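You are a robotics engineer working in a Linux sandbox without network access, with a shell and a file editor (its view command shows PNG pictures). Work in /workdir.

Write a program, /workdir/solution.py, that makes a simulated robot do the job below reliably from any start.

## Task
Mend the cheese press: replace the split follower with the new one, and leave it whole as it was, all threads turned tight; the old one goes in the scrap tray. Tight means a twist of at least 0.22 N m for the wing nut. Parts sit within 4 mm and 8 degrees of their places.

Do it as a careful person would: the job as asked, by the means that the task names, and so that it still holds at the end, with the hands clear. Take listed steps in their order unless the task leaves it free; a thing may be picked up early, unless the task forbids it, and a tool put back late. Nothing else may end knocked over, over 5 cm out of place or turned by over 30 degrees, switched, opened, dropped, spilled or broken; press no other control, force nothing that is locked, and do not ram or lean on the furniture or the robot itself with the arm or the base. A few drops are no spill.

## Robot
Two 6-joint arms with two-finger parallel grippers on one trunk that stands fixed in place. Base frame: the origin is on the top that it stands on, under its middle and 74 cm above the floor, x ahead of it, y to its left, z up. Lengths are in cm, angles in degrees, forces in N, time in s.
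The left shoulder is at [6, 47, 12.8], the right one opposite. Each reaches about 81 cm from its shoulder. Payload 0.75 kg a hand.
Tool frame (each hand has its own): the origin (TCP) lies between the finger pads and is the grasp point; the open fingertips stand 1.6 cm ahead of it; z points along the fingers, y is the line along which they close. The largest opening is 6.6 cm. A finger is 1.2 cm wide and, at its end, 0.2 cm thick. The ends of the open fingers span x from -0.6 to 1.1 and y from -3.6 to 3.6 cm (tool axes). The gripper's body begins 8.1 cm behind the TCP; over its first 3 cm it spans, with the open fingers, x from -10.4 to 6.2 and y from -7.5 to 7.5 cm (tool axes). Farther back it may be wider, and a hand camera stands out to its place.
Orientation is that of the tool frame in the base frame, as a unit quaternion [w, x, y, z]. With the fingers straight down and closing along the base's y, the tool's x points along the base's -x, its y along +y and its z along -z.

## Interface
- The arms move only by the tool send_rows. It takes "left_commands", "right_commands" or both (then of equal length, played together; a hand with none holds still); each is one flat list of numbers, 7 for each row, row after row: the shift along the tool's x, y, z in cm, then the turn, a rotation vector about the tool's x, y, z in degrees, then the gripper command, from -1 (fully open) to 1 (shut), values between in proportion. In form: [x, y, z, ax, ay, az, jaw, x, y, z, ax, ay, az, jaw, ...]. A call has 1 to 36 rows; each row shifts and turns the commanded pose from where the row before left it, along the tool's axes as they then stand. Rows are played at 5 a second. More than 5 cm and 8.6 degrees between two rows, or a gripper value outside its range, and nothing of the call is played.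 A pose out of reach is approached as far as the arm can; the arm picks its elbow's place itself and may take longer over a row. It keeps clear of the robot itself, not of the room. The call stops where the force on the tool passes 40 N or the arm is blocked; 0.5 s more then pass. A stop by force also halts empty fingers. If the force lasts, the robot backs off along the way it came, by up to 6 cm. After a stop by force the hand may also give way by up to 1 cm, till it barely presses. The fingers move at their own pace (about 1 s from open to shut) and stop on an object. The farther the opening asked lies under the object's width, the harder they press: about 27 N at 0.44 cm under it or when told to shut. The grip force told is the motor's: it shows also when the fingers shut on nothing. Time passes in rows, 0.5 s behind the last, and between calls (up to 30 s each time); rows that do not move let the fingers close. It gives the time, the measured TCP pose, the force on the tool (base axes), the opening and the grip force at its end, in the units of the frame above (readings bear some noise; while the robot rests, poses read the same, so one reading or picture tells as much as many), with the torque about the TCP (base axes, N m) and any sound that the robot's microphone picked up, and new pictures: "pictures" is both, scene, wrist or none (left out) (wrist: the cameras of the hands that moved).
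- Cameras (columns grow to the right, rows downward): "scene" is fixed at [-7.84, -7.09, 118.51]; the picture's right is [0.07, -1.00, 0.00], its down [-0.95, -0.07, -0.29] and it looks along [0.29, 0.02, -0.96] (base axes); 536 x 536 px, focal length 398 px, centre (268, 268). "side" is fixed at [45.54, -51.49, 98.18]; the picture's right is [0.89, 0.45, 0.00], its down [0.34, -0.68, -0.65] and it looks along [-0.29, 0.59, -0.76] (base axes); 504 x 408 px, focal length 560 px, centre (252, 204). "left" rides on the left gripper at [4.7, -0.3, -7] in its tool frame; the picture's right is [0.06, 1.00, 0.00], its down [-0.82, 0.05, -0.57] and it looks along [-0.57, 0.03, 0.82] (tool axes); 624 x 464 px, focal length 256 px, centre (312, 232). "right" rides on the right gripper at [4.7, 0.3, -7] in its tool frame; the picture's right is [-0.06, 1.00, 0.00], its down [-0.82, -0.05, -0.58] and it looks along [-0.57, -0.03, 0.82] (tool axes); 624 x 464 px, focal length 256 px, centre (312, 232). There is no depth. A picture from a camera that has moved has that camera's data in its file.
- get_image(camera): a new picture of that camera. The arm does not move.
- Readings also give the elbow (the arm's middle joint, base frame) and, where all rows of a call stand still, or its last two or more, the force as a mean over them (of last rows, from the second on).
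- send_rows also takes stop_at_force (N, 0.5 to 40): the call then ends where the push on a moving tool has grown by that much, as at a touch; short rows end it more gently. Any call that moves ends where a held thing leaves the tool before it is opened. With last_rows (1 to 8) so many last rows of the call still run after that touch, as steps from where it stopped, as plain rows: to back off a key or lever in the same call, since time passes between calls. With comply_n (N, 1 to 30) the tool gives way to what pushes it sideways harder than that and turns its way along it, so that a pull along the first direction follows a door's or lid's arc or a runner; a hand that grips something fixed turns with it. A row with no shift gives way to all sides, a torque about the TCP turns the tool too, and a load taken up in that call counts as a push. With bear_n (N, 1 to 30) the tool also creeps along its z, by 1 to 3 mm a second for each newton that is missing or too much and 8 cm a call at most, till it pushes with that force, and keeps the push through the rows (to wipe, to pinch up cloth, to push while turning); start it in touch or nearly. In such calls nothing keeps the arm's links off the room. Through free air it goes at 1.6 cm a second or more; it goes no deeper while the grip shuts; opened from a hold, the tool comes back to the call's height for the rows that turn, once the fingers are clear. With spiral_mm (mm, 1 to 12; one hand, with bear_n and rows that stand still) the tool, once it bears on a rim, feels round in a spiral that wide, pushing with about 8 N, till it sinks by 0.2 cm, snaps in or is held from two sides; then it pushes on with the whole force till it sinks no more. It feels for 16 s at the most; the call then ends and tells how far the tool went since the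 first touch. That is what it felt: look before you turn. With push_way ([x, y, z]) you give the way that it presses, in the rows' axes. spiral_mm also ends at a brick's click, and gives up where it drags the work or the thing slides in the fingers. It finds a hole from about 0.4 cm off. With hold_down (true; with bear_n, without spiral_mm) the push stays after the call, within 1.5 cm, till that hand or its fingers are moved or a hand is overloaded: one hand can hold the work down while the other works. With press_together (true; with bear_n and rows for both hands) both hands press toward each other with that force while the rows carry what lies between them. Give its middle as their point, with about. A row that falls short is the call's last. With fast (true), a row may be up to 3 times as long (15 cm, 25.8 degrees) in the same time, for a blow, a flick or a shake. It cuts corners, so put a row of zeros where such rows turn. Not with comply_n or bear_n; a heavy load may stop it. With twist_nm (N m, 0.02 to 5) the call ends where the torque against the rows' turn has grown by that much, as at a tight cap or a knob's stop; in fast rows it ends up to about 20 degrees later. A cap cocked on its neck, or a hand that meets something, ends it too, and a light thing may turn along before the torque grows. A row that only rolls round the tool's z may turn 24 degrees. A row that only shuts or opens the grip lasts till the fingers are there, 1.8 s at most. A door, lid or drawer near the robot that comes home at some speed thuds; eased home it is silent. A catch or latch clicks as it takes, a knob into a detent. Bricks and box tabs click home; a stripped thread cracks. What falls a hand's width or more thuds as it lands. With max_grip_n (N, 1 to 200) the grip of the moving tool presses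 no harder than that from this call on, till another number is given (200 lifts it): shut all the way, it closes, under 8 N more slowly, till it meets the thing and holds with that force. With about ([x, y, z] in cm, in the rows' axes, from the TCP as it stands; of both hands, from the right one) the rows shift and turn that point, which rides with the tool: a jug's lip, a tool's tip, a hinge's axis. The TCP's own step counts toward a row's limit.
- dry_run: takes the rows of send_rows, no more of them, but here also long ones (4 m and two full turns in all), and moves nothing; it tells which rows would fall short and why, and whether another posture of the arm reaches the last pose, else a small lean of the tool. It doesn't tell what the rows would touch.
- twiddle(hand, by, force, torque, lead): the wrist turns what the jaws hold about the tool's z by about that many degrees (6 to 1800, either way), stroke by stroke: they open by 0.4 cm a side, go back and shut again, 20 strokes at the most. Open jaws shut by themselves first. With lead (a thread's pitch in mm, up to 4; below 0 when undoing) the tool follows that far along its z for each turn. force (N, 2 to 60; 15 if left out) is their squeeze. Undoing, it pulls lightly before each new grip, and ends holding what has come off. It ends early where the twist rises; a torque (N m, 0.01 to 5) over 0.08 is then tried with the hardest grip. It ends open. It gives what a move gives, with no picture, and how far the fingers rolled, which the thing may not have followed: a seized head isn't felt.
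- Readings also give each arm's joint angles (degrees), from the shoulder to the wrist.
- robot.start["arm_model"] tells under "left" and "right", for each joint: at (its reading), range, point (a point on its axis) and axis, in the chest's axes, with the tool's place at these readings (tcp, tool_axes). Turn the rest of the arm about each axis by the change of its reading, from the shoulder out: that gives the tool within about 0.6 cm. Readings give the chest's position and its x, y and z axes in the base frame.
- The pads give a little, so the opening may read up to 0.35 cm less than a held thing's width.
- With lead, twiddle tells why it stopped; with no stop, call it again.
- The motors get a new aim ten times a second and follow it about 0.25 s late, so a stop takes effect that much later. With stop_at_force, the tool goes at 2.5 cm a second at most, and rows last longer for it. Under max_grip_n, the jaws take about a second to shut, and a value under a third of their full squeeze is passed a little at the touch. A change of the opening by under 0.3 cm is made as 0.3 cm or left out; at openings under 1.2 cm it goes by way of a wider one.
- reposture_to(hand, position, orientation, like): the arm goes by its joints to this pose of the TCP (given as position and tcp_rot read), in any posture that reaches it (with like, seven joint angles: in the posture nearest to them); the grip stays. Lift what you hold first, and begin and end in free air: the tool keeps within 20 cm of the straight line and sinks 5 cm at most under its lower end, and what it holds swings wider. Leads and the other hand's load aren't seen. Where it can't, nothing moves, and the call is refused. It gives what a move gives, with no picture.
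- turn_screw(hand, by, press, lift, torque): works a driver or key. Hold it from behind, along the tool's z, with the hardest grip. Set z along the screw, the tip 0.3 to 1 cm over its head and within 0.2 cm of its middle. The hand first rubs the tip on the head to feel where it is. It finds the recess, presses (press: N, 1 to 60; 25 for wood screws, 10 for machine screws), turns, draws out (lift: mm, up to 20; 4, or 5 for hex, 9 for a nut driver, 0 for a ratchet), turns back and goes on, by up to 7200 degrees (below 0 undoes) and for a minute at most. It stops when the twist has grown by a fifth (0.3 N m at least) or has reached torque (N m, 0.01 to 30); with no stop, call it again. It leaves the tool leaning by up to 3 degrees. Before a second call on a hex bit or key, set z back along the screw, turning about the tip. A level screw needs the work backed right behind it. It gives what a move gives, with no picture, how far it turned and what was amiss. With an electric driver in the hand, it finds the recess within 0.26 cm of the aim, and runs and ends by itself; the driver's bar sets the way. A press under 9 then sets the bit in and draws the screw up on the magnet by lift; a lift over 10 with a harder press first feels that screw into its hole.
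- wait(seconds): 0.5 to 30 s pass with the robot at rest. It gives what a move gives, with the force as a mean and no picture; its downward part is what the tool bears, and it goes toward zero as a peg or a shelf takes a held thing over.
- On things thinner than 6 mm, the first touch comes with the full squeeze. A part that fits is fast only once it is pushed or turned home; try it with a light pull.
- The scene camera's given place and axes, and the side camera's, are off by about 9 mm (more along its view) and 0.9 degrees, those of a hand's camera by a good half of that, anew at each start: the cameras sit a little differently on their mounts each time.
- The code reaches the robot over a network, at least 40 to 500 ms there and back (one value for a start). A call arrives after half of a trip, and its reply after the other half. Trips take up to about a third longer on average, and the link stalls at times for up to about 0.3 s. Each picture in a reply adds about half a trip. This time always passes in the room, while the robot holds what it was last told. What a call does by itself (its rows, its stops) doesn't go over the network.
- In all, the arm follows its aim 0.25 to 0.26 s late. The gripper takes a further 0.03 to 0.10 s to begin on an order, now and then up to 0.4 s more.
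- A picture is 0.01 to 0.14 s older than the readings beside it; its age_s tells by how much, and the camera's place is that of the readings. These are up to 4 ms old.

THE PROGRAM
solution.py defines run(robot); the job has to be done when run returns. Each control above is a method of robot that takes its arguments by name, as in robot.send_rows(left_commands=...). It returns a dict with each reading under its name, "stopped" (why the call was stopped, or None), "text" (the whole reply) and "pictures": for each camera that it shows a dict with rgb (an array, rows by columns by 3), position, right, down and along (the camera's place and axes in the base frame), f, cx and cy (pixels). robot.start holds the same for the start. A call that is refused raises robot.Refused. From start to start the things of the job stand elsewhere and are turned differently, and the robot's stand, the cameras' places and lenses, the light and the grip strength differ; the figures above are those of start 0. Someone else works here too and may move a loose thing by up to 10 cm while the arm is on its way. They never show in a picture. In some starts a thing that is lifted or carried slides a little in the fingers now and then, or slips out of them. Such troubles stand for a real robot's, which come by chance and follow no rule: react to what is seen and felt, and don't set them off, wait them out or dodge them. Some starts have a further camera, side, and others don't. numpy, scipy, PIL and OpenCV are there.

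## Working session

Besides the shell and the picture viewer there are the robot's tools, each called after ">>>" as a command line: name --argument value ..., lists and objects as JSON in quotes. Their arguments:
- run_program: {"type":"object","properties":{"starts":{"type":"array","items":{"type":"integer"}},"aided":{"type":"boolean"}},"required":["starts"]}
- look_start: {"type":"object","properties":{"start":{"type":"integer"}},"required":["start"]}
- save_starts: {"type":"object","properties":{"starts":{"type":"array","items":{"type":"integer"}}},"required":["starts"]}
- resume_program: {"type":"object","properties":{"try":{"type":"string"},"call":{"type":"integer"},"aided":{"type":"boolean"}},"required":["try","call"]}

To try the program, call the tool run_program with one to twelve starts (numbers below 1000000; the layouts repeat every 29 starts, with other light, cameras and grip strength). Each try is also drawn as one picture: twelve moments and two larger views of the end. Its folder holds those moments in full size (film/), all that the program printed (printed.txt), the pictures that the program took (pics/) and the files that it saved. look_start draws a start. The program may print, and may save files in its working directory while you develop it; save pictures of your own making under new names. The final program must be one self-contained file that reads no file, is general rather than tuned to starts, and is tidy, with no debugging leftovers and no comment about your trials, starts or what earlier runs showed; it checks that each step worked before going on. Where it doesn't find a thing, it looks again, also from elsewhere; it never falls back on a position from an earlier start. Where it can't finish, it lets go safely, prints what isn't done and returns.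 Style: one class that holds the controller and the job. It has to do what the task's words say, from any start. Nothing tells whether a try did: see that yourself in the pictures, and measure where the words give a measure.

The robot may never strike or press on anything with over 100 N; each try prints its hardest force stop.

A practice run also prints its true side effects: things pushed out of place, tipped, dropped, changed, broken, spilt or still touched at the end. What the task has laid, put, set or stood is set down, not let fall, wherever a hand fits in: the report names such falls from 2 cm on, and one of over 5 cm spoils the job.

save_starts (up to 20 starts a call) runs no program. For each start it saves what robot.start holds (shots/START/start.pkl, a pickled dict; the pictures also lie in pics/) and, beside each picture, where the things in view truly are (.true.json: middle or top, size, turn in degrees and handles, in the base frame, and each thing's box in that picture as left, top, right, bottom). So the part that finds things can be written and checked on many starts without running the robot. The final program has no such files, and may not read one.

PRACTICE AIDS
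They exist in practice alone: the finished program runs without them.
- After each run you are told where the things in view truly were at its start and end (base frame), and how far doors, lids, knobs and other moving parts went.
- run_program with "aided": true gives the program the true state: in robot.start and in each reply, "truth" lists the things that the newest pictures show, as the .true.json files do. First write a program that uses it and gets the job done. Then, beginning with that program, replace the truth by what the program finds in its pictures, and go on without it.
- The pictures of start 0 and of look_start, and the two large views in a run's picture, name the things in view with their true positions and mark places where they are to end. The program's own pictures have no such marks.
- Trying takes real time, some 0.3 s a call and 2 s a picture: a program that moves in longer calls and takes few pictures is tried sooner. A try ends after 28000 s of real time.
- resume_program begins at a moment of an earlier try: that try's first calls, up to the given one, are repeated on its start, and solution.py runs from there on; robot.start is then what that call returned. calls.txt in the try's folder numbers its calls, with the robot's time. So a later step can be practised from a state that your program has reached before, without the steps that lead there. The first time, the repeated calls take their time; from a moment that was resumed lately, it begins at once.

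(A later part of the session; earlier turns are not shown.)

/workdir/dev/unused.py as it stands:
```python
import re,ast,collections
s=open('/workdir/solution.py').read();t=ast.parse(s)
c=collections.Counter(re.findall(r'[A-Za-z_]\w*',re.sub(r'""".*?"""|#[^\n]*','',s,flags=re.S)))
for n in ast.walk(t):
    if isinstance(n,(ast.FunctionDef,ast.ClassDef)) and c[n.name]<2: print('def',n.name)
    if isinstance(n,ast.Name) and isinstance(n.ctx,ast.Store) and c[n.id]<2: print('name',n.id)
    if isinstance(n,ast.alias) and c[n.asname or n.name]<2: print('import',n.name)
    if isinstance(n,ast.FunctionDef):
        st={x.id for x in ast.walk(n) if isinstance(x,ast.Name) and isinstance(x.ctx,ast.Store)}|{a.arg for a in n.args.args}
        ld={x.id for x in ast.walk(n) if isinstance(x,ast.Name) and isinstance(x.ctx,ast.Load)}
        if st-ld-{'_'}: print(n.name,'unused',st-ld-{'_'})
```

```bash
cd /workdir/src; cat d_map.py e_move.py
```

```text
    # -------------------------------------------------------------- planning

    def chart(self, looks):
        """Maps the table top, and what else stands on it, by the wood's colour. A look is a view with its model."""
        shape, distance, now = MAP_SHAPE[:2], ndimage.distance_transform_edt, self.snapshot()
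        table, foreign, framed = np.zeros((3, *shape), bool)
        sure = (norm(MAP_POINTS - self.position("base"), axis=1) < 20).reshape(shape)
        for view, model in looks:
            self.restore(model)
            eye, pixels = self.position(view.eye), self.project(view, MAP_POINTS)
            frame = inside(view, pixels) & (norm(MAP_POINTS - eye, axis=1) < 1.35 * eye[2])
            framed |= (frame & np.isinf(self.render(view, pixels, ["mast"])[0])).reshape(shape)
            shown = frame & np.isinf(self.render(view, pixels, self.nodes)[0])
            shown = ndimage.binary_erosion(shown.reshape(shape), iterations=2, border_value=1)
            warmth = sample(view.tones, pixels.reshape(*shape, 2)) @ [1, 0, -1]
            if (shown & sure).sum() > 30:
                warmth /= np.percentile(warmth[shown & sure], 65)
                table |= ndimage.binary_opening(shown & (warmth > 0.8) & (warmth < 1.5), np.ones((4, 4)))
                patches = ndimage.label(table)[0]
                table &= np.bincount(patches.ravel())[patches] > 100
                foreign |= shown & (warmth < 0.55)
                sure = table
        self.restore(now)
        hull = cv2.convexHull(cv2.findNonZero(table.astype(np.uint8)))
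        top = cv2.fillConvexPoly(np.zeros(shape, np.uint8), hull, 1)
        clutter = morph(morph(top & foreign & ~table, cv2.MORPH_CLOSE, 3), cv2.MORPH_OPEN, 5)
        clutter |= ndimage.binary_dilation(clutter, iterations=20, mask=foreign & ~table)
        clutter |= ~framed & (distance(clutter == 0) < distance(~table))  # it may go on out of sight
        clutter = morph(clutter, cv2.MORPH_CLOSE, 17)
        wall = (top == 0) & (MAP_POINTS[:, 0] < -12).reshape(shape)  # there may be one behind the table
        depth = norm(MAP_POINTS, axis=1).reshape(shape)
        heights = np.interp(depth - depth[clutter > 0].min(initial=depth.max()), (0, BOARD_DEPTH), BOARD_HEIGHTS)
        self.table, self.clutter = top > clutter, np.where(wall, MAP_SHAPE[2], heights * clutter)

    def heights(self, without, fringe=0):
        """How high things stand over each cell of the table, leaving out one of them and the clutter's fringe."""
        left_out = ("mast", *self.family(without)) if without else ("mast",)
        heights, sky = ndimage.grey_erosion(self.clutter, 2 * fringe + 1).ravel(), np.array([0, 0, 1e4])
        for name in SOLIDS:
            back = inv(self.pose(name))
            near = np.flatnonzero((norm(carry(back, MAP_POINTS)[:, :2], axis=1) < 16) | (name == "stand"))
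            for solid in self.nodes[name].solids if name not in left_out else []:
                for corner in lattice((-0.25, 0.25), (-0.25, 0.25), [0]):
                    ways = unit(MAP_POINTS[near] + corner - sky)
                    distance = strike(solid, carry(back, sky), ways @ back[:3, :3].T, back[:3, 2])[0]
                    heights[near] = np.maximum(heights[near], sky[2] + distance * ways[:, 2])
        return heights.reshape(MAP_SHAPE[:2])

    def room(self, without):
        """How near obstacles come to each cell of the workspace, or to the way down to it. The robot
        itself keeps the hands off its shoulders, so a smaller gap will do there."""
        heights, cells = self.heights(without), MAP_CORNER + np.moveaxis(np.indices(MAP_SHAPE), 0, -1)
        heights[:, [0, -1]] = np.inf  # there may be walls beyond the shoulders
        gaps = [ndimage.distance_transform_edt(cells[..., 2] > heights[..., None] + 0.5),
                norm(carry(inv(self.pose("mast")), cells)[..., :2], axis=-1) - MAST_RADIUS]
        for offsets in (cells - arm.shoulder for arm in self.arms.values()):
            gaps.append(2.5 * np.maximum(norm(offsets[..., :2], axis=-1) - SHOULDER_RADIUS, offsets[..., 2]))
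        return np.minimum.accumulate(np.min(gaps, 0).clip(0)[..., ::-1], 2)[..., ::-1].copy()

    @staticmethod
    def footprint(name):
        """Points on the rim of a part's foot, and its middle."""
        part = PARTS[name]
        points = lattice(np.linspace(-0.5, 0.5, 9), (-0.5, 0, 0.5), [0])
        return (unit(points) / 2 if part.round else points) * (part.length, part.breadth, 0)

    def clearance(self, hand, poses, room, load=()):
        """How near the hand, its arm and these further points come to anything, at each pose."""
        shoulder = self.arms[hand].shoulder
        (wrist,), core, skin = (np.einsum("nij,pj->pni", poses[:, :3, :3], points) + poses[:, :3, 3]
                                for points in ([(0, 0, -HAND_LENGTH)], HAND_CORE, [*HAND_OUTLINE, *load]))
        half = (wrist - shoulder) / 2
        upward = unit([0, 0, 1] - unit(half) * unit(half)[:, 2:])
        bend = upward * np.sqrt(np.maximum(LINK_LENGTH ** 2 - (half ** 2).sum(1, keepdims=True), 0))
        links = [shoulder + (1 + t) * half + (1 - abs(t)) * bend for t in np.linspace(-0.5, 1, 10)]
        return np.minimum(look_up(room, skin).min(0), look_up(room, np.r_[core, links]).min(0) - LINK_RADIUS)

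    def strain(self, hand, pose, room, rise, shifts=((0, 0, 0),)):
        """How awkward it is to work with the tool in this pose and `rise` above it, for each shift."""
        poses = np.tile(pose, (len(shifts), 1, 1))
        poses[:, :3, 3] += shifts
        wrists = carry(pose, (0, 0, -HAND_LENGTH)) + shifts - self.arms[hand].shoulder
        gap, reach = self.clearance(hand, poses, room), norm(wrists + (0, 0, rise), axis=1)
        azimuth, lean = bearing(wrists.T), tilt_of(pose @ FINGERS_DOWN)
        roll = abs(wrap(yaw_of(pose @ FINGERS_DOWN) - azimuth)) + lean
        slack = np.min([(WRIST_REACH - reach) / 3, (167 - roll) / 10, (160 - abs(azimuth)) / 15, gap - 0.3], 0)
        finger_gap = look_up(room, carry(pose, FINGER_OUTLINE)[:, None] + shifts).min(0)
        cost = (shortfall(13, abs(reach - 36)) ** 2 / 25 + (roll / 100) ** 4 + (azimuth / 140) ** 4
                + lean / 3 + (lean / 20) ** 6 + 8 * shortfall(slack, 1) ** 2
                + shortfall(gap, 5) ** 3 / 2 + 100 * shortfall(finger_gap, 1))
        return np.where(slack > 0, cost, np.inf)

    def toppled(self, name):
        return tilt_of(self.pose(name)) > 50

    def holds(self, name, toppled):
        """The ways to hold a part: the hand, its heading to the part, its lean as it grips, and the
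        tilts that it needs room for where it lets go, the first being the one in which it does."""
        headings, skews = CIRCLE if PARTS[name].round else (0, 180), (0, 45, -45) if name in NUTS else [0]
        if not toppled:
            ways = [(heading + skew, lean, [(lean, 0)], abs(skew) / 3)
                    for heading, skew, lean in itertools.product(headings, skews, LEANS)]
        elif name == "bar":  # let go aslant, it tips over
            ways = [(heading, 0, [(0, bank)], 0) for heading in (90, 270) for bank in (BANK, -BANK)]
        else:  # so does the block, which is first moved to where there is room for that, if need be
            inverted, swings = tilt_of(self.pose(name)) > 135, [(SWING, 0), (-SWING, 0)]
            leans = {heading: SWING if heading >= 180 else -SWING for heading in (CIRCLE if inverted else (0, 180))}
            ways = [(heading, lean, [(-lean, 0), (lean, 0)], 0) for heading, lean in leans.items()]
            ways += [(heading, lean, [(lean, 0), *swings], 40) for heading in range(0, 360, 90) for lean in LEANS]
        return [Hold(hand, *way) for hand in HANDS for way in ways]

    def grasp(self, name, hold):
        """The tool's pose for gripping a part where it now is."""
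        part, pose = PARTS[name], self.pose(name)
        if not self.toppled(name):
            return pose @ stance((0, 0, part.tips), hold.heading, hold.lean)
        middle, beyond = carry(pose, (0, 0, part.height / 2)), 0.6 if part.round else -0.2
        return stance(middle, bearing(pose[:3, 2]) + hold.heading, hold.lean) @ rigid((0, 0, beyond))

    def tipping(self, name, hold):
        """How a part will stand on its spot as the hand lets go."""
        part = PARTS[name]
        pose = stance((0, 0, 0), hold.heading, *hold.tilts[0]) @ inv(self.grasp(name, hold)) @ self.pose(name)
        pose[:3, 3] = 0, 0, part.breadth / 2 * norm(pose[:2, 2]) + part.height * max(-pose[2, 2], 0)
        return pose

    def route(self, name, goal):
        """Chooses how to hold a part and where to put it, for its goal: the "press", the "tray" or
        the "table". Where no hold serves well all the way, that is a spot on the table to go on from."""
        part, room, toppled = PARTS[name], self.room(name), self.toppled(name)
        home, seat = ("tray", (0, 0, TRAY_FLOOR)) if goal == "tray" else ("base", self.seat(name))
        spots, crowding = self.free_spots(name)
        points = {home: carry(self.pose(home), [seat]), None: spots}
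        yaws = {home: [yaw_of(self.pose(home))] if name == "bar" else CIRCLE, None: CIRCLE}
        rises = defaultdict(lambda: 6, base=part.entry + 1.5 - SEATS[name][2])

        @lru_cache(None)
        def strain(parent, hand, heading, tilt):
            return self.strain(hand, stance((0, 0, part.tips), heading, *tilt), room, rises[parent], points[parent])

        def strains(parent, hold):
            return np.array([sum(strain(parent, hold.hand, (yaw + hold.heading) % 360, tilt) for tilt in hold.tilts)
                             for yaw in yaws[parent]])

        onward = np.min([strains(None, hold) + strains(home, hold).min() for hold in self.holds(name, False)], 0)
        extras = {None: 10 + crowding + onward, home: np.inf if toppled or goal == "table" else 0}
        plan, least = None, np.inf
        for hold in self.holds(name, toppled):
            grasp = self.grasp(name, hold)
            take = hold.cost + self.strain(hold.hand, grasp, room, rises[self.nodes[name].parent])
            take += 10 * sum(norm(turn_of(inv(miss) @ grasp)) < 25 * DEG for miss in self.misses)
            for parent, extra in extras.items():
                costs = take + strains(parent, hold) + extra
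                if costs.min(initial=np.inf) < least:
                    least, (i, j) = costs.min(), np.unravel_index(costs.argmin(), costs.shape)
                    local = inv(self.pose(parent)) @ upright(points[parent][j], yaws[parent][i])
                    final = parent == home or goal == "table" and not toppled
                    plan = SimpleNamespace(hold=hold, parent=parent, local=local, final=final)
        if plan and plan.parent is None:
            self.spots[name] = plan.local
        return plan

    def free_spots(self, name):
        """Points on the table, and how crowded or near its edge the part would lie there at each heading."""
        free = self.table & (self.heights(name) < 0.3)
        for other, pose in self.spots.items():
            if other != name:
                extent = np.array([PARTS[other].length, PARTS[other].breadth]) / 2
                free &= (abs(carry(inv(pose), MAP_POINTS)[:, :2]) > extent).any(1).reshape(free.shape)
        margins = ndimage.distance_transform_edt(free)
        points = MAP_POINTS[(margins.ravel() > 3) & (MAP_POINTS.sum(1) % 2 == 0)]
        rims = [carry(upright((0, 0, 0), yaw), self.footprint(name)) for yaw in CIRCLE]
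        margin = np.array([look_up(margins, points[:, None] + rim).min(1) for rim in rims])
        brink = look_up(ndimage.distance_transform_edt(self.table | (self.clutter > 0)), points)
        cost = (0.7 * shortfall(margin, 5.5) ** 2 + shortfall(brink, 6 + 2 * PARTS[name].height) ** 2 / 12
                + norm(points - self.position("base"), axis=1) / 15)
        return points, np.where(margin > 1.5, cost, np.inf)

    def window(self, nut):
        """The hand for a nut, and the middle heading of the half turn that is least in the way of things."""
        room, options, blocked = self.room(nut), [], 300
        for hand, roll in itertools.product(HANDS, steps(75, 7.5)):
            heading = bearing(carry(self.pose("base"), SEATS[nut]) - self.arms[hand].shoulder) + roll
            costs = [self.strain(hand, self.over_nut(nut, heading + turn), room, 3)[0] for turn in steps(90, 15)]
            options.append((np.minimum(costs, blocked).mean(), hand, heading))
        cost, hand, heading = min(options)
        if cost > 0.75 * blocked:
            raise Unfinished(f"the {nut} is out of reach")
        return hand, heading

    def beside(self, hand, pose):
        """A pose a little to the freer side of this one, where the load doesn't hide its place."""
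        poses = np.array([pose @ rigid((0, side, 0)) for side in (3, -3)])
        gaps = np.minimum(self.clearance(hand, poses, self.room(self.held(hand))), 3)
        return poses[(gaps - norm(poses[:, :3, 3] - self.arms[hand].shoulder, axis=1) / 10).argmax()]

    def vantages(self, point, lowest=OVERVIEW, hands=HANDS):
        """Up to four hands and poses from which to look down on a point from different sides."""
        room, options, chosen = self.room(None), [], {}
        for heading, distance, height in itertools.product(CIRCLE, (4, 11, 18, 25), range(lowest, OVERVIEW + 1, 5)):
            pose = upright((*point[:2], height), heading) @ stance((-distance, 0, 0), 0)
            cost = (distance + height) / 4 + shortfall(look_up(room, carry(pose, [FINGERTIP]))[0], 8) ** 2
            options += [(cost + self.strain(hand, pose, room, 0)[0], hand, heading, pose) for hand in hands]
        for cost, hand, heading, pose in sorted(options, key=first):
            if np.isfinite(cost) and all(abs(wrap(heading - other)) > 40 for other in chosen):
                chosen[heading] = hand, pose
        return list(chosen.values())[:4]

    # ---------------------------------------------------------------- moving

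    def held(self, hand):
        return next((name for name in PARTS if self.nodes[name].parent == hand), None)

    def send(self, hand, moves, **options):
        """Plays rows of shift and turn with the present grip. Returns why they were stopped, or None."""
        self.hand, arm, stopped = hand, self.arms[hand], None
        rows = [[*move, arm.jaw] for move in moves]
        while rows and not stopped:
            commands, rows = np.ravel(rows[:36]).tolist(), rows[36:]
            stopped = self.read(self.robot.send_rows(**{hand + "_commands": commands}, **options))["stopped"]
        if stopped:
            arm.lag = np.zeros(6)
        name = self.held(hand)
        if name and arm.opening < min(PARTS[name].width, PARTS[name].height) - 0.9:
            self.drop(name)
            raise Setback(f"the {name} slipped out of the fingers")
        return stopped

    def drop(self, name):
        """Guesses where a part that left the fingers has fallen: into its seat, or else on the table."""
        pose, local = self.pose(name), inv(self.pose("base")) @ self.pose(name)
        if norm((local[:3, 3] - self.seat(name))[:2]) < 12:
            self.place(name, "base", upright(self.seat(name), yaw_of(local)), spread((0.1, 0.1, 0.01), 0.1))
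        else:
            self.place(name, None, upright(pose[:3, 3] * (1, 1, 0), yaw_of(pose)), spread(1, 10))
        self.lost.add(name)
        self.fallen.add(name)

    def grip(self, hand, opening):
        arm = self.arms[hand]
        jaw = 1 - 2 * opening / FULL_OPENING
        if jaw != arm.jaw:
            arm.jaw = jaw
            self.send(hand, np.zeros((2, 6)))

    def wrist(self, hand):
        """How far the hand is rolled from the middle of its range, counter-clockwise from above."""
        arm = self.arms[hand]
        return to_polar(arm.shoulder, self.forward(hand, arm.angles)[0])[3]

    def roll(self, hand, angle, pace=22.5, **options):
        """Turns the hand about its fingers, counter-clockwise from above."""
        angle = np.clip(self.wrist(hand) + angle, -ROLL_LIMIT, ROLL_LIMIT) - self.wrist(hand)
        count = int(abs(angle) / pace) + 1
        return self.send(hand, [(0, 0, 0, 0, 0, -angle / count)] * count, **options)

    def follow(self, hand, poses):
        """Leads the tool through these poses. Until it is there, each joint's aim runs ahead by
        what friction holds it back."""
        arm = self.arms[hand]
        stiction = STICTION * [1, norm((poses[-1][:3, 3] - arm.shoulder)[:2]) / 38, 1, 1, 1, 1]
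        angles, lead = arm.angles, np.clip(arm.lag, -stiction, stiction) / 2
        aims = [angles + lead]
        for pose in poses:
            goal = self.inverse(hand, pose @ inv(self.nodes[hand].local), angles + arm.errors) - arm.errors
            angles, lead = goal, np.clip(lead + 8 * (goal - angles), -stiction, stiction)
            aims.append(angles + lead)
        arm.lag = angles - arm.angles
        aims = [self.forward(hand, aim)[0] for aim in (*aims, aims[-1], angles)]
        moves = [inv(a) @ b for a, b in zip(aims, aims[1:])]
        moves = np.array([np.r_[move[:3, 3], turn_of(move) / DEG] for move in moves])
        pieces = 1 + np.maximum(norm(moves[:, :3], axis=1) // 4.8, norm(moves[:, 3:], axis=1) // 8.4).astype(int)
        return self.send(hand, np.repeat(moves / pieces[:, None], pieces, axis=0))

    def path(self, hand, corners, pace):
        """Poses `pace` apart through these polar corners."""
        way = []
        for a, b in zip(corners, corners[1:]):
            radius, azimuth, height, roll, *tilt = b - a
            length = norm([radius, azimuth * DEG * max(a[0], b[0]), height])
            swing = abs(azimuth) * np.sin(max(norm(a[4:]), norm(b[4:])) * DEG)
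            count = int(max(length / pace, (norm([azimuth + roll, *tilt]) + swing) / 7)) + 1
            way += list(np.linspace(a, b, count + 1)[1:])
        return [from_polar(self.arms[hand].shoulder, self.within_reach(hand, polar)) for polar in way]

    def within_reach(self, hand, polar):
        """A polar pose, leaning no farther than the wrist bends and no higher than the arm reaches."""
        shoulder, polar = self.arms[hand].shoulder, np.r_[polar[:5], min(polar[5], 42 - polar[2])]
        wrist = carry(from_polar(shoulder, polar), (0, 0, -HAND_LENGTH)) - shoulder
        highest = np.sqrt(max((WRIST_REACH + 0.3) ** 2 - wrist[:2] @ wrist[:2], 100))
        return polar - [0, 0, shortfall(highest, wrist[2]), 0, 0, 0]

    def move(self, hand, goal, pace=2.5):
        shoulder = self.arms[hand].shoulder
        corners = [to_polar(shoulder, self.pose(hand)), to_polar(shoulder, goal)]
        return self.follow(hand, self.path(hand, corners, pace))

    def rise(self, hand, height, pace=2.5):
        self.move(hand, raised(self.pose(hand), height), pace)

    def lower(self, hand, goal):
        """Sinks to a goal, or until the load rests, in short steps that are each steered anew."""
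        start = (self.pose(hand) - goal)[2, 3]
        for height in np.linspace(start, 0, int(max(start, 0) + 1.9))[1:]:
            self.move(hand, raised(goal, height), 0.35)
            if (self.pose(hand) - goal)[2, 3] > height + 0.5 or self.arms[hand].force[2] > CONTACT_FORCE:
                return

    def settle(self, hand, goal, tolerance, lever=3.0):
        """Moves in free air until the fingertips, and points `lever` to either side of them, are
        within `tolerance` of their goal (in height, within 0.15)."""
        points = FINGERTIP + lattice((-lever, lever), [0], [0])
        for _ in range(9):
            gaps = carry(goal, points) - carry(self.pose(hand), points)
            if norm(gaps[:, :2], axis=1).max() < tolerance and abs(gaps[:, 2]).max() < 0.15:
                return
            if self.move(hand, goal, 1.5) or self.arms[hand].force[2] > CONTACT_FORCE:
                break
        if abs(self.position(hand) - goal[:3, 3]).max() > tolerance + 0.25:
            raise Setback(f"the {hand} hand met something")

    def travel(self, hand, goal):
        """Goes up, across and down, by the shortest way that keeps hand and load clear."""
        shoulder, name = self.arms[hand].shoulder, self.held(hand)
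        room, pace = self.room(name), 2.5 if name else 3.2
        points = FINGERTIP + lattice([0], (-3.5, 0, 3.5), [0])
        if name:
            points = np.vstack([points, carry(self.nodes[name].local, self.footprint(name))])
        start, end = to_polar(shoulder, self.pose(hand)), to_polar(shoulder, goal)
        ways = []
        for height, radius in itertools.product(np.arange(max(start[2], end[2]), 38, 3), (np.inf, 42, 30)):
            a, b = (np.r_[polar[:2], height, polar[3:]] for polar in (start, end))
            drawn_in = [np.r_[radius, polar[1:]] for polar in (a, b) if polar[0] > radius]
            corners = [self.within_reach(hand, polar) for polar in (a, *drawn_in, b)]
            poses = self.path(hand, corners, pace)
            gaps = self.clearance(hand, np.array(poses), room, points)
            ways.append(((shortfall(gaps, 4) ** 3).sum() + (len(poses) + height) / 10, corners))
        corners = min(ways, key=first)[1] if ways else []
        stopped = self.follow(hand, self.path(hand, [start, *corners, self.within_reach(hand, end)], pace))
        if stopped or norm((self.pose(hand) - goal)[:2, 3]) > 2.5:
            raise Setback(f"the {hand} hand was held up on its way")

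    def rest(self, hand):
        goal = rigid(self.arms[hand].shoulder + REST) @ FINGERS_DOWN
        if norm((self.pose(hand) - goal)[:3, 3]) > 4:
            self.travel(hand, goal)

    def reach(self, hand, goal):
        """Travels once the other hand is out of the way."""
        self.rest(HANDS[hand == "left"])
        self.travel(hand, goal)
```

```bash
cd /workdir/src; cat f_job.py
```

```text
    # --------------------------------------------------------------- finding

    def calibrate_camera(self, hand):
        """Finds how a hand's camera sits on its mount, from the fingers in its picture."""
        self.grip(hand, FULL_OPENING)
        for turn, enough in ((0, 0.85), (60, 0.8), (-120, SURE)):  # each turn brings another background
            self.rest(hand)
            self.roll(hand, turn)
            view, before, matches = self.picture(hand), self.snapshot(), []
            shifts = lattice(steps(1.8, 0.1), steps(1.8, 0.1), [0]) @ self.pose(view.eye)[:3, :3].T
            for depth in steps(3, 0.5):
                self.nodes[view.eye].local = self.nodes[view.eye].local @ rigid((0, 0, depth))
                self.lock_on(view, [hand], [rigid(shift) for shift in shifts])
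                matches.append((self.fit(view, [hand])[hand], self.snapshot()))
                self.restore(before)
            share, model = max(matches, key=first)
            if share > enough:
                self.restore(model)
                return
        raise Unfinished(f"the {hand} hand's camera doesn't show its fingers")

    def calibrate_arm(self, hand, name):
        """Finds an arm's joint errors by looking at a known thing from two sides. Returns these looks."""
        turns, looks = lattice(steps(10, 0.8), steps(10, 0.8), steps(6, 3)) * DEG, []
        for _, pose in self.vantages(self.position(name), hands=[hand]):
            self.reach(hand, pose)
            view, before = self.picture(hand), self.snapshot()
            eye = self.pose(view.eye)
            self.lock_on(view, list(SOLIDS), [eye @ rigid(turn=turn) @ inv(eye) for turn in turns])
            if self.fit(view)[name] < SURE:
                self.restore(before)
            else:
                looks.append((view, self.snapshot()))
            if len(looks) == 2:
                break
        if not looks:
            self.lost.add(name)
            raise Setback(f"the {hand} hand's camera doesn't show the {name}")
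        return looks

    def look_for(self, name, hand, pose, point, extent):
        """The best match for a lost thing as seen from a pose: where it was, or else near a point."""
        self.grip(hand, FULL_OPENING)
        self.reach(hand, pose)
        self.loosen(hand + " arm", JOINT_ERROR / 8)
        view = self.picture(hand)
        elsewhere = self.find(view, name, point, extent)
        if name in self.fallen and self.nodes[name].parent is None:
            return elsewhere
        nearby = self.search_nearby(view, name)
        return nearby if nearby.share > max(FOUND, elsewhere.share - 0.15) else elsewhere

    def seek(self, name):
        """Looks for a thing round its last place, then all over the table. Checks each glimpse from close by."""
        if self.nodes[name].parent == "base":
            self.seek("base")
        here, close = self.position(name), CLOSE_UP if name in PARTS else OVERVIEW
        areas = [(here, 13, close), (here, 20, OVERVIEW), *((middle, 24, OVERVIEW) for middle in QUARTERS)]
        for point, extent, height in areas:
            for vantage in self.vantages(point, height):
                glimpse = self.look_for(name, *vantage, point, extent)
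                for closer in self.vantages(glimpse.point, close)[:2] if glimpse.share > SEEN else []:
                    match = self.look_for(name, *closer, glimpse.point, 5)
                    if match.share > FOUND and match.share + glimpse.share > SURE + SEEN:
                        self.restore(match.model)
                        self.lost.discard(name)
                        self.misses = self.misses if norm(match.point - here) < 2 else []
                        return
        raise Unfinished(f"the {name} can't be found")

    def survey(self):
        """Finds the press, the tray and the new follower, calibrates the arms and maps the table."""
        for hand in HANDS:
            self.insist(self.calibrate_camera, hand)
        view = self.picture("scene")
        for name, seat in SEATS.items():
            if name != "new follower":
                play = spread((0.06, 0.06, 0.02), (0.05, 0.05, 5 if name in NUTS else 0.3))
                self.place(name, "base", rigid(seat), play)
        for name in ("base", "tray", "new follower"):
            self.place(name, None, rigid((*QUARTERS[0], 0)), spread(1, 1))
            match = self.find(view, name, np.mean(QUARTERS, 0), 44)
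            if match.share > FOUND:
                self.restore(match.model)
            else:
                self.insist(self.seek, name)
        hands = sorted(HANDS, key=lambda hand: norm(self.position("base") - self.arms[hand].shoulder))
        looks = self.insist(self.calibrate_arm, hands[0], "base") + self.insist(self.calibrate_arm, hands[1], "tray")
        self.insist(self.rest, hands[1])
        self.chart([(self.picture(camera), self.snapshot()) for camera in ("scene", *HANDS)] + looks)
        self.reserve()

    def reserve(self):
        """Keeps room on the table for the big parts before the small ones are put down."""
        before = self.snapshot()
        for name in (*NUTS, "bar", "block"):
            self.nodes[name].solids = []
        self.route("split follower", "tray")
        self.restore(before)
        self.route("bar", "table")

    # ------------------------------------------------------------- wing nuts

    def seat(self, name):
        """A part's place on the press."""
        return np.add(SEATS[name], (0, 0, THREAD_PITCH * np.clip(self.turns.get(name, 0), 0, THREAD_TURNS)))

    def heading(self, hand):
        return yaw_of(self.pose(hand) @ FINGERS_DOWN)

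    def over_nut(self, nut, heading):
        """The tool's pose for turning a nut: its roll axis lies along the stud."""
        tips = 0.6 - 0.025 * np.clip(self.turns[nut], 0, THREAD_TURNS)
        return stance(carry(self.pose("base"), self.seat(nut) + (0, 0, tips)), heading) @ rigid((FINGERTIP[0], 0, 0))

    def straddle(self, nut, way):
        """Sets open fingers on both sides of a nut's hub, ready to turn it this way.
        Returns the hand and the heading at which its strokes end."""
        hand, middle = self.window(nut)
        self.grip(hand, FULL_OPENING)
        self.reach(hand, raised(self.over_nut(nut, middle), 4.5))
        self.sight(hand, "base", nut)
        turn = np.clip(wrap(yaw_of(self.pose(nut)) - middle + way * 20, 180) - way * 20, -90, 90)
        self.roll(hand, turn)
        self.sight(hand, "base", nut)
        self.settle(hand, raised(self.over_nut(nut, middle + turn), 1.2), 0.3)
        self.sight(hand, "base", nut)
        self.settle(hand, self.over_nut(nut, middle + turn), 0.08)
        return hand, middle + way * 90

    def stroke(self, hand, nut, way, end, angle):
        """Grips a nut and turns it by `angle`, or up to the heading `end`. Returns whether it came tight."""
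        hub = (0, 0, FINGERTIP[2])
        self.grip(hand, 0)
        if not 1.35 < self.arms[hand].opening < 2.4:
            raise Setback(f"the fingers missed the hub of the {nut}")
        start, point = self.wrist(hand), carry(self.pose(hand), hub)
        angle = min(angle, wrap(way * (end - self.heading(hand)) - 90) + 90)
        torque, pace = (JAM_TORQUE, 22.5) if way > 0 else (TIGHT_TORQUE, 22.5 if self.turns[nut] > 0.9 else 7)
        tight = self.roll(hand, way * angle, pace, twist_nm=torque)
        if tight:
            tight = self.roll(hand, start + way * (angle + 8) - self.wrist(hand), 3, twist_nm=torque)
        turned = self.wrist(hand) - start
        self.turns[nut] += turned / 360
        if abs(turned) > 150:  # the hand has swung round the stud, which shows where that is
            shift = (point + carry(self.pose(hand), hub)) / 2 - carry(self.pose("base"), SEATS[nut])
            self.nodes["base"].local = rigid(shift * (0.6, 0.6, 0)) @ self.pose("base")
        yaw = self.heading(hand) - way * 14 - yaw_of(self.pose("base"))
        self.place(nut, "base", upright(self.seat(nut), yaw), spread((0.02, 0.02, 0.03), (0.1, 0.1, 12)))
        self.grip(hand, FULL_OPENING)
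        return bool(tight)

    def wind_back(self, hand, nut, way, end):
        """Rolls the open fingers back round a nut for the next stroke."""
        self.settle(hand, self.over_nut(nut, self.heading(hand)), 0.5)
        if self.roll(hand, wrap(end - way * 90 - self.heading(hand)) - way * 90, twist_nm=0.3):
            raise Setback(f"the fingers caught beside the {nut}")
        self.settle(hand, self.over_nut(nut, self.heading(hand)), 0.12)

    def turn_nut(self, nut, way, turns):
        """Undoes a nut (way 1) or does it up (-1), in half-turn strokes, until it is so many turns
        backed off. Returns whether it came tight first."""
        hand, end = self.straddle(nut, way)
        for _ in range(4 * int(THREAD_TURNS)):
            tight = self.stroke(hand, nut, way, end, 360 * max(way * (turns - self.turns[nut]), 0))
            if tight or way * (turns - self.turns[nut]) < 0.05:
                self.rise(hand, 4)
                self.sight(hand, "base", nut)
                return tight
            self.wind_back(hand, nut, way, end)
        raise Setback(f"the {nut} doesn't turn")

    def remove_nut(self, nut):
        if self.nodes[nut].parent == "base" and nut not in self.fallen:
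            self.turns[nut] = min(self.turns[nut], THREAD_TURNS - 0.6)
            if self.turn_nut(nut, 1, THREAD_TURNS + 0.4):
                raise Setback(f"the {nut} jams")
        self.bring(nut, "table")
        self.turns[nut] = THREAD_TURNS

    def run_down(self, nut, turns=-0.03):
        """Turns a nut down to the bar. Returns whether it came tight there."""
        tight = self.turn_nut(nut, -1, turns)
        if tight and self.turns[nut] > 1:
            raise Setback(f"the {nut} binds before it is down")
        return tight

    def tighten(self, nut):
        if not self.run_down(nut, min(self.turns[nut], 0) - 1.5):
            raise Setback(f"the {nut} doesn't come tight")

    # -------------------------------------------------------------- carrying

    def take(self, name, plan):
        """Grips a part as planned and lifts it clear."""
        part, node, hand = PARTS[name], self.nodes[name], plan.hold.hand
        grasp, toppled = partial(self.grasp, name, plan.hold), self.toppled(name)
        self.misses.append(grasp())
        self.grip(hand, part.opening)
        self.reach(hand, raised(grasp(), 7))
        self.sight(hand, name)
        if self.move(hand, raised(grasp(), part.height - part.tips + (2.2 if toppled else 0.7))):
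            raise Setback(f"the {hand} hand met something")
        self.sight(hand, name)
        self.lost |= self.fallen & {name}  # if the fingers miss it, it may not lie as it seemed to
        self.settle(hand, grasp(), 0.1)
        self.grip(hand, 0)
        if abs(self.arms[hand].opening - (min(part.width, part.height) if toppled else part.width)) > 0.6:
            raise Setback(f"the fingers missed the {name}")
        self.misses.clear()
        self.loosen(name, spread((0.12, 0.15, 0.01), (0.1, 0.1, 40 / part.length)))
        self.sight(hand, name)
        plan.local = plan.local @ self.tipping(name, plan.hold)
        origin, start = SimpleNamespace(final=False, parent=node.parent, local=node.local), self.pose(hand)
        self.targets = [plan, plan, origin]
        self.fallen.discard(name)
        self.hand_on(name, hand, spread(0.06, 1.5))
        if origin.parent == "base":
            self.rise(hand, part.entry + 1.5 - self.position(name)[2], 0.5)
            if "base" in self.recognise(self.picture(hand), ["base", name]) or self.position(name)[2] < part.entry:
                self.lower(hand, start)
                self.hand_on(name, "base", spread(0.3, 5))
                raise Setback(f"the {name} doesn't come off")
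        else:
            self.rise(hand, 2, 0.5)

    def carrying(self, name, parent, local, height):
        """The tool's pose that has the held part at a height over this pose, and the fingertips no lower."""
        place = raised(self.pose(parent) @ local, height)
        pose, floor = place @ inv(self.nodes[name].local), place[2, 3] if parent else height
        return raised(pose, shortfall(carry(pose, FINGERTIP)[2], floor + 0.1))

    def insert(self, name, local):
        """Starts the held part into the press. Where it catches, tries a little to each side."""
        part, hand = PARTS[name], self.nodes[name].parent
        goal, entry = partial(self.carrying, name, "base", local), part.entry - local[2, 3]
        self.reach(hand, self.beside(hand, goal(entry + 1.8)))
        self.sight(hand, name, "base")
        self.settle(hand, goal(entry + 0.7), 0.12)
        self.sight(hand, name)
        for x, y in ((0, 0), (0.15, 0), (-0.15, 0), (0, 0.15), (0, -0.15), (0.3, 0), (-0.3, 0)):
            self.settle(hand, goal(entry + 0.3) @ rigid((x, y, 0)), 0.06, 10 if name == "bar" else 1)
            self.lower(hand, goal(entry - 0.6) @ rigid((x, y, 0)))
            self.sight(hand, name)
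            if carry(self.pose(name), self.footprint(name))[:, 2].max() < part.entry - 0.15:
                return
        raise Setback(f"the {name} doesn't go into the press")

    def put(self, name, parent, local):
        """Sets the held part down at a pose on the press, in the tray or on the table, and lets go."""
        part, hand, goal = PARTS[name], self.nodes[name].parent, partial(self.carrying, name, parent, local)
        if parent == "base":
            self.insert(name, local)
        else:
            self.reach(hand, goal(3.5))
            self.sight(hand, name, parent or name)
        unguided = parent == "base" and part.round  # no stud centres these parts
        for play in (0.13, 0.2, TOLERANCE):
            if unguided:
                self.lower(hand, goal(0.4))
                self.settle(hand, goal(0.4), 0.08, 1)
            self.lower(hand, goal(-0.1))
            self.sight(hand, name)
            if self.sits(name, parent, local, play if unguided else TOLERANCE):
                break
        else:
            raise Setback(f"the {name} doesn't go down into its place")
        self.hand_on(name, parent, spread(0.15, 2))
        self.assume(name, local, spread((10, 10, 0.05), (0.2, 0.2, 90)))
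        self.grip(hand, part.opening)
        self.rise(hand, part.height - part.tips + 2, 1.5)
        if tilt_of(local) > 5:  # it tips over from there
            self.drop(name)
            self.seek(name)
        else:
            self.sight(hand, name)

    def sits(self, name, parent, local, play):
        """Whether a part is down and level at this pose; on the press, no more than `play` aside."""
        gap = inv(self.pose(parent) @ local) @ self.pose(name)
        aside, above = (play, TOLERANCE) if parent == "base" else (2, 0.6)
        return norm(gap[:2, 3]) < aside and gap[2, 3] < above and tilt_of(gap) < 10

    def bring(self, name, goal):
        """Takes a part from wherever it is to its goal, in as many stages as that needs."""
        for _ in range(ATTEMPTS):
            if self.nodes[name].parent not in HANDS:
                plan = self.route(name, goal)
                if not plan:
                    break
                self.take(name, plan)
            target, self.targets = self.targets[0], self.targets[1:] or self.targets
            self.put(name, target.parent, target.local)
            self.spots.pop(name, None)
            if target.final:
                return
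        raise Unfinished(f"the {name} can't be brought to the {goal}")

    # --------------------------------------------------------------- the job

    def back_off(self):
        if not self.held(self.hand):
            self.grip(self.hand, FULL_OPENING)
        self.rise(self.hand, 4, 1)

    def insist(self, step, *arguments):
        """Carries out a step. After a setback, backs off, finds what is lost and has another go."""
        trouble = None
        for _ in range(ATTEMPTS):
            try:
                if trouble:
                    self.back_off()
                    for name in [] if self.held(self.hand) else sorted(self.lost):
                        self.seek(name)
                return step(*arguments)
            except Setback as setback:
                trouble = str(setback)
                print(f"Setback: {trouble}.")
        raise Unfinished(trouble)

    def inspect(self):
        """Looks the press over, and takes the hands away."""
        names = ("new follower", "block", "bar", *NUTS)
        for hand, pose in self.vantages(self.position("base"))[:1]:
            self.reach(hand, pose)
            self.sight(hand, "base", "bar")
        for hand in HANDS:
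            self.rest(hand)
        for name in names:
            if not self.sits(name, "base", rigid(SEATS[name]), TOLERANCE):
                raise Unfinished(f"the {name} isn't in its place")

    def let_go(self):
        """Lowers whatever is held until it rests, opens the fingers and takes the hands away."""
        hand, name = self.hand, self.held(self.hand)
        with suppress(Setback):
            if name:
                self.lower(hand, raised(self.pose(hand), -self.position(name)[2]))
                self.hand_on(name, None, spread(0.15, 2))
        with suppress(Setback):
            self.back_off()
            self.rest(hand)

    def mend(self):
        tasks = [
            ("find the press, the tray and the new follower", self.survey),
            *((f"take off the {nut}", self.remove_nut, nut) for nut in NUTS),
            *((f"take off the {name}", self.bring, name, "table") for name in ("bar", "block")),
            ("put the split follower in the scrap tray", self.bring, "split follower", "tray"),
            *((f"fit the {name}", self.bring, name, "press") for name in ("new follower", "block", "bar", NUTS[0])),
            ("run the first nut down", self.run_down, NUTS[0]),
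            ("fit the second nut", self.bring, NUTS[1], "press"),
            *((f"tighten the {nut}", self.tighten, nut) for nut in reversed(NUTS)),
            ("make sure that the second nut is still tight", self.tighten, NUTS[1]),
            ("look the press over", self.inspect),
        ]
        for done, (_, step, *arguments) in enumerate(tasks):
            try:
                self.insist(step, *arguments)
            except (Unfinished, self.robot.Refused) as reason:
                print(f"Stopped, as {reason}. Not done: {'; '.join(task[0] for task in tasks[done:])}.")
                self.let_go()
                return
        print("The press is mended.")


def run(robot):
    PressMender(robot).mend()
```

```bash
cd /workdir/dev; cat build.sh; for r in 1025 1030 1033 1034 1037 1038 1036; do echo "== $r"; grep -E "DROP|SOUGHT|!!!!|Not done|mended" ../runs/035_start$r/printed.txt | cut -c1-190 | head -16; done
```

```text
#!/bin/bash
cd /workdir
cat src/[a-z]_*.py > solution.py
[ "$1" = final ] || cat dev/harness.py >> solution.py
python3 -c "import solution" && rm -rf __pycache__
== 1025
!!!! Setback 208 the bar slipped out of the fingers
DROP 208 bar row 9 from [ 20.   -21.79  22.91] to ([17.1, -20.9, 0.9], 'tilt', 0, [0.0, 1.8], 'press', [-2.1, 15.7])
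SOUGHT 216  | bar [-0.23  0.25  0.  ] y0.2 None [ 16.87 -20.65   0.  ]
!!!! Setback 329 the new follower slipped out of the fingers
DROP 329 new follower row 1 from [ 16.92 -13.24   8.66] to ([17.3, -13.3, 1.6], 'tilt', 0, [0.0, 3.1], 'press', [-9.7, 14.8])
SOUGHT 335  | new follower [-0.4  -0.06 -0.17] tilt 1.3/0 None [ 16.92 -13.33  -0.12]
!!!! Setback 374 the block slipped out of the fingers
DROP 374 block row 17 from [  4.07 -20.81  15.23] to ([-14.5, -15.2, 4.3], 'tilt', 0, [1.8, 6.8], 'press', [-3.3, -16.4])
SOUGHT 380  | base [-0.41  0.08 -0.06] y0.3 None [  0.89 -20.72  -0.01]
SOUGHT 386  | block [32.   -2.73 -1.8 ] tilt 179.5/0 None [ 17.48 -17.93   5.  ]
SOUGHT 409  | block [-1.05 -0.32  0.02] tilt 90.0/90 None [ 29.97 -46.06   2.42]
!!!! Setback 411 the block isn't seen where it should be
SOUGHT 416  | block [-0.6  -0.2   0.02] tilt 90.0/90 None [ 28.62 -41.3    2.42]
!!!! Setback 420 the block isn't seen where it should be
SOUGHT 425  | block [-0.59 -0.31  0.02] tilt 90.0/90 None [ 29.98 -46.22   2.42]
!!!! Setback 429 the block isn't seen where it should be
== 1030
!!!! Setback 227 the block slipped out of the fingers
DROP 227 block row 6 from [ 6.93 23.06 22.44] to ([2.7, 10.9, 2.5], 'tilt', 180, [0.0, 5.0], 'press', [3.7, 13.7])
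SOUGHT 233  | base [ 0.03 -0.07 -0.05] y-0.6 None [11.33 22.13 -0.  ]
SOUGHT 237  | block [-0.19 -0.07  0.  ] tilt 179.5/180 None [ 2.52 10.84  5.  ]
SOUGHT 263  | block [ 0.33 -0.41  0.  ] tilt 179.5/179 None [28.11 27.88  5.  ]
SOUGHT 284  | block [ 0.24 -0.39  0.02] tilt 90.0/90 None [31.02 25.63  2.42]
SOUGHT 306  | block [ 0.26 -0.42  0.  ] None [28.36 26.38  0.  ]
!!!! Setback 337 the split follower slipped out of the fingers
DROP 337 split follower row 15 from [16.01 -0.19 14.54] to ([15.9, -0.8, 1.6], 'tilt', 0, [0.0, 3.1], 'press', [-12.9, 19.6])
SOUGHT 344  | split follower [-0.15 -0.23 -0.31] tilt 3.8/0 None [15.71 -0.94 -0.25]
!!!! Setback 374 the new follower slipped out of the fingers
DROP 374 new follower row 17 from [15.9  -0.2   3.24] to ([16.0, -0.1, 1.6], 'tilt', 0, [0.0, 3.1], 'press', [-12.7, 18.9])
SOUGHT 380  | new follower [-0.1  -0.03 -0.18] None [15.91 -0.11 -0.13]
!!!! Setback 444 the bar slipped out of the fingers
DROP 444 bar row 17 from [14.51 25.91 23.04] to ([20.8, 31.8, 1.6], 'tilt', 90, [0.0, 3.2], 'press', [-5.2, -12.5])
SOUGHT 450  | base [-0.03 -0.11 -0.07] y-0.5 None [11.26 22.09 -0.02]
== 1033
!!!! Setback 209 the bar slipped out of the fingers
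DROP 209 bar row 5 from [12.06 18.23 22.78] to ([-0.5, 17.1, 0.9], 'tilt', 180, [0.0, 1.8], 'press', [3.4, 23.2])
SOUGHT 215  | base [ 0.14  0.24 -0.05] y0.3 None [22.94 19.64 -0.  ]
SOUGHT 235  | bar [-0.05 -0.13  0.  ] y-0.0 tilt 0.0/180 None [-0.55 16.97  0.  ]
!!!! Setback 286 the split follower slipped out of the fingers
DROP 286 split follower row 17 from [13.97 -2.05 12.85] to ([22.8, 19.4, 10.5], 'tilt', 0, [9.0, 12.1], 'press', [0.0, 0.0])
SOUGHT 293  | split follower [ -7.96 -21.96  -9.2 ] tilt 3.9/0 None [14.85 -2.45 -0.25]
!!!! Setback 324 the new follower slipped out of the fingers
DROP 324 new follower row 16 from [23.76 14.13 25.29] to ([26.9, -7.9, 1.6], 'tilt', 0, [0.0, 3.1], 'press', [-27.5, 2.6])
SOUGHT 330  | base [ 0.11  0.29 -0.05] y0.3 None [22.91 19.7   0.  ]
SOUGHT 340  | new follower [-5.79 28.   11.38] None [21.11 20.1  11.43]
!!!! Setback 343 the new follower isn't seen where it should be
SOUGHT 361  | new follower [-5.56 29.09 11.37] None [21.34 21.19 11.42]
!!!! Setback 364 the new follower isn't seen where it should be
SOUGHT 392  | new follower [-6.94 29.36  8.31] tilt 12.9/0 None [20.18 21.19  8.4 ]
!!!! Setback 395 the new follower isn't seen where it should be
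== 1034
!!!! Setback 231 the block slipped out of the fingers
DROP 231 block row 15 from [-13.71  24.47  22.15] to ([-21.9, 47.9, 2.4], 'tilt', 90, [-1.0, 5.8], 'press', [40.4, 9.4])
SOUGHT 237  | block [ 16.82 -36.64   0.02] tilt 90.0/90 None [-7.58 11.16  2.42]
!!!! Setback 239 the block isn't seen where it should be
SOUGHT 244  | block [  8.9  -45.58   0.02] tilt 90.0/90 None [-15.39   1.57   2.42]
!!!! Unfinished 244 the block can't be brought to the table
Stopped, as the block can't be brought to the table. Not done: take off the block; put the split follower in the scrap tray; fit the new follower; fit the block; fit the bar; fit the first n
== 1037
!!!! Setback 243 the split follower slipped out of the fingers
DROP 243 split follower row 3 from [11.96 19.85 15.54] to ([10.8, 26.3, 10.5], 'tilt', 0, [9.0, 12.1], 'press', [-0.0, 0.1])
SOUGHT 249  | base [-0.78  0.24 -0.05] y1.7 None [10.12 26.43  0.  ]
SOUGHT 253  | split follower [-0.83  0.26  0.05] base [ 9.97 26.56  9.  ]
!!!! Setback 343 the block slipped out of the fingers
DROP 343 block row 15 from [ 7.27 27.61 15.25] to ([-14.6, 39.0, 2.4], 'tilt', 90, [-1.0, 5.8], 'press', [-14.8, 24.4])
SOUGHT 349  | base [-0.73  0.36 -0.06] y1.5 None [10.17 26.56 -0.01]
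SOUGHT 353  | block [12.98 -5.75  0.02] tilt 90.0/90 None [ 0.88 33.3   2.42]
!!!! Setback 356 the block isn't seen where it should be
SOUGHT 363  | block [ 8.55 -1.    0.02] tilt 90.0/90 None [-3.55 38.07  2.42]
!!!! Setback 365 the block isn't seen where it should be
SOUGHT 370  | block [-1.13 -0.12  0.02] tilt 90.0/90 None [-15.71  41.38   2.42]
!!!! Setback 374 the block isn't seen where it should be
SOUGHT 379  | block [-1.29  0.09  0.02] tilt 90.0/90 None [-18.34  38.57   2.42]
!!!! Setback 392 the left hand met something
SOUGHT 397  | block [-1.03  0.    0.02] tilt 90.0/90 None [-18.12  38.76   2.42]
== 1038
!!!! Setback 235 the block slipped out of the fingers
DROP 235 block row 17 from [-16.66  32.63   9.73] to ([-9.5, 16.0, 2.4], 'tilt', 90, [-0.8, 5.6], 'press', [-12.9, 10.7])
SOUGHT 241  | block [-0.03 -0.38  0.02] tilt 90.0/90 None [-11.65  16.94   2.42]
SOUGHT 264  | block [-0.29 -0.24  0.  ] tilt 179.5/180 None [-15.57  30.66   5.  ]
SOUGHT 286  | block [0.57 0.2  0.1 ] tilt 0.0/90 None [-13.63  31.4    0.  ]
!!!! Setback 290 the block isn't seen where it should be
SOUGHT 295  | block [-0.01  0.21  0.1 ] tilt 0.0/90 None [-14.21  31.41   0.  ]
!!!! Setback 303 the fingers missed the block
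SOUGHT 309  | block [-0.09 -0.09  0.02] tilt 90.0/90 None [-16.79  30.04   2.42]
SOUGHT 336  | block [-0.33 -0.2  -0.08] tilt 90.0/0 None [-21.35  31.86   2.42]
!!!! Setback 338 the block isn't seen where it should be
SOUGHT 343  | block [-1.33 -0.51 -0.08] tilt 90.0/0 None [-19.35  28.46   2.42]
!!!! Setback 345 the block isn't seen where it should be
SOUGHT 350  | block [-0.36 -0.26 -0.08] tilt 90.0/0 None [-21.38  30.51   2.42]
!!!! Setback 352 the block isn't seen where it should be
!!!! Unfinished 352 the block isn't seen where it should be
== 1036
!!!! Setback 211 the bar slipped out of the fingers
DROP 211 bar row 16 from [24.73 31.11  5.88] to ([25.5, 30.8, 0.9], 'tilt', 0, [0.0, 1.8], 'press', [-12.8, -16.4])
SOUGHT 217  | bar [-0.56  0.3   0.  ] y0.1 None [24.94 31.1   0.  ]
!!!! Setback 252 the block slipped out of the fingers
DROP 252 block row 1 from [ 6.85 18.86 16.35] to ([6.6, 21.6, 12.7], 'tilt', 0, [10.2, 15.2], 'press', [0.1, 0.2])
SOUGHT 258  | base [-0.5  -0.2  -0.05] y0.5 None [ 6.3 21.5 -0. ]
SOUGHT 262  | block [-0.44 -0.17 -0.  ] base [ 6.16 21.43 10.2 ]
!!!! Setback 295 the split follower slipped out of the fingers
DROP 295 split follower row 8 from [10.7  14.35 21.45] to ([-18.9, 166.2, -72.2], 'tilt', 3, [-74.1, -70.2], 'press', [86.4, -118.6])
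SOUGHT 301  | base [-0.61 -0.16 -0.05] y0.7 None [ 6.19 21.53  0.  ]
SOUGHT 305  | split follower [  24.95 -144.06   82.95] base [ 6.35 22.04  9.  ]
!!!! Setback 312 the fingers missed the split follower
SOUGHT 318  | base [-0.62 -0.18 -0.05] y0.6 None [ 6.18 21.52  0.  ]
SOUGHT 322  | split follower [  25.   -144.2    82.95] base [ 6.4 21.9  9. ]
!!!! Setback 325 the split follower isn't seen where it should be
SOUGHT 331  | base [-0.63 -0.23 -0.05] y0.7 None [ 6.17 21.46  0.  ]
```

```bash
cd /workdir; dev/build.sh final; python3 dev/unused.py; awk 'length>120{print FILENAME": "FNR}' solution.py; wc solution.py; grep -n "truth\|pickle\|open(" solution.py; tail -5 solution.py
```

```text
def __init__
 1511  9587 81612 solution.py
        print("The press is mended.")


def run(robot):
    PressMender(robot).mend()
```

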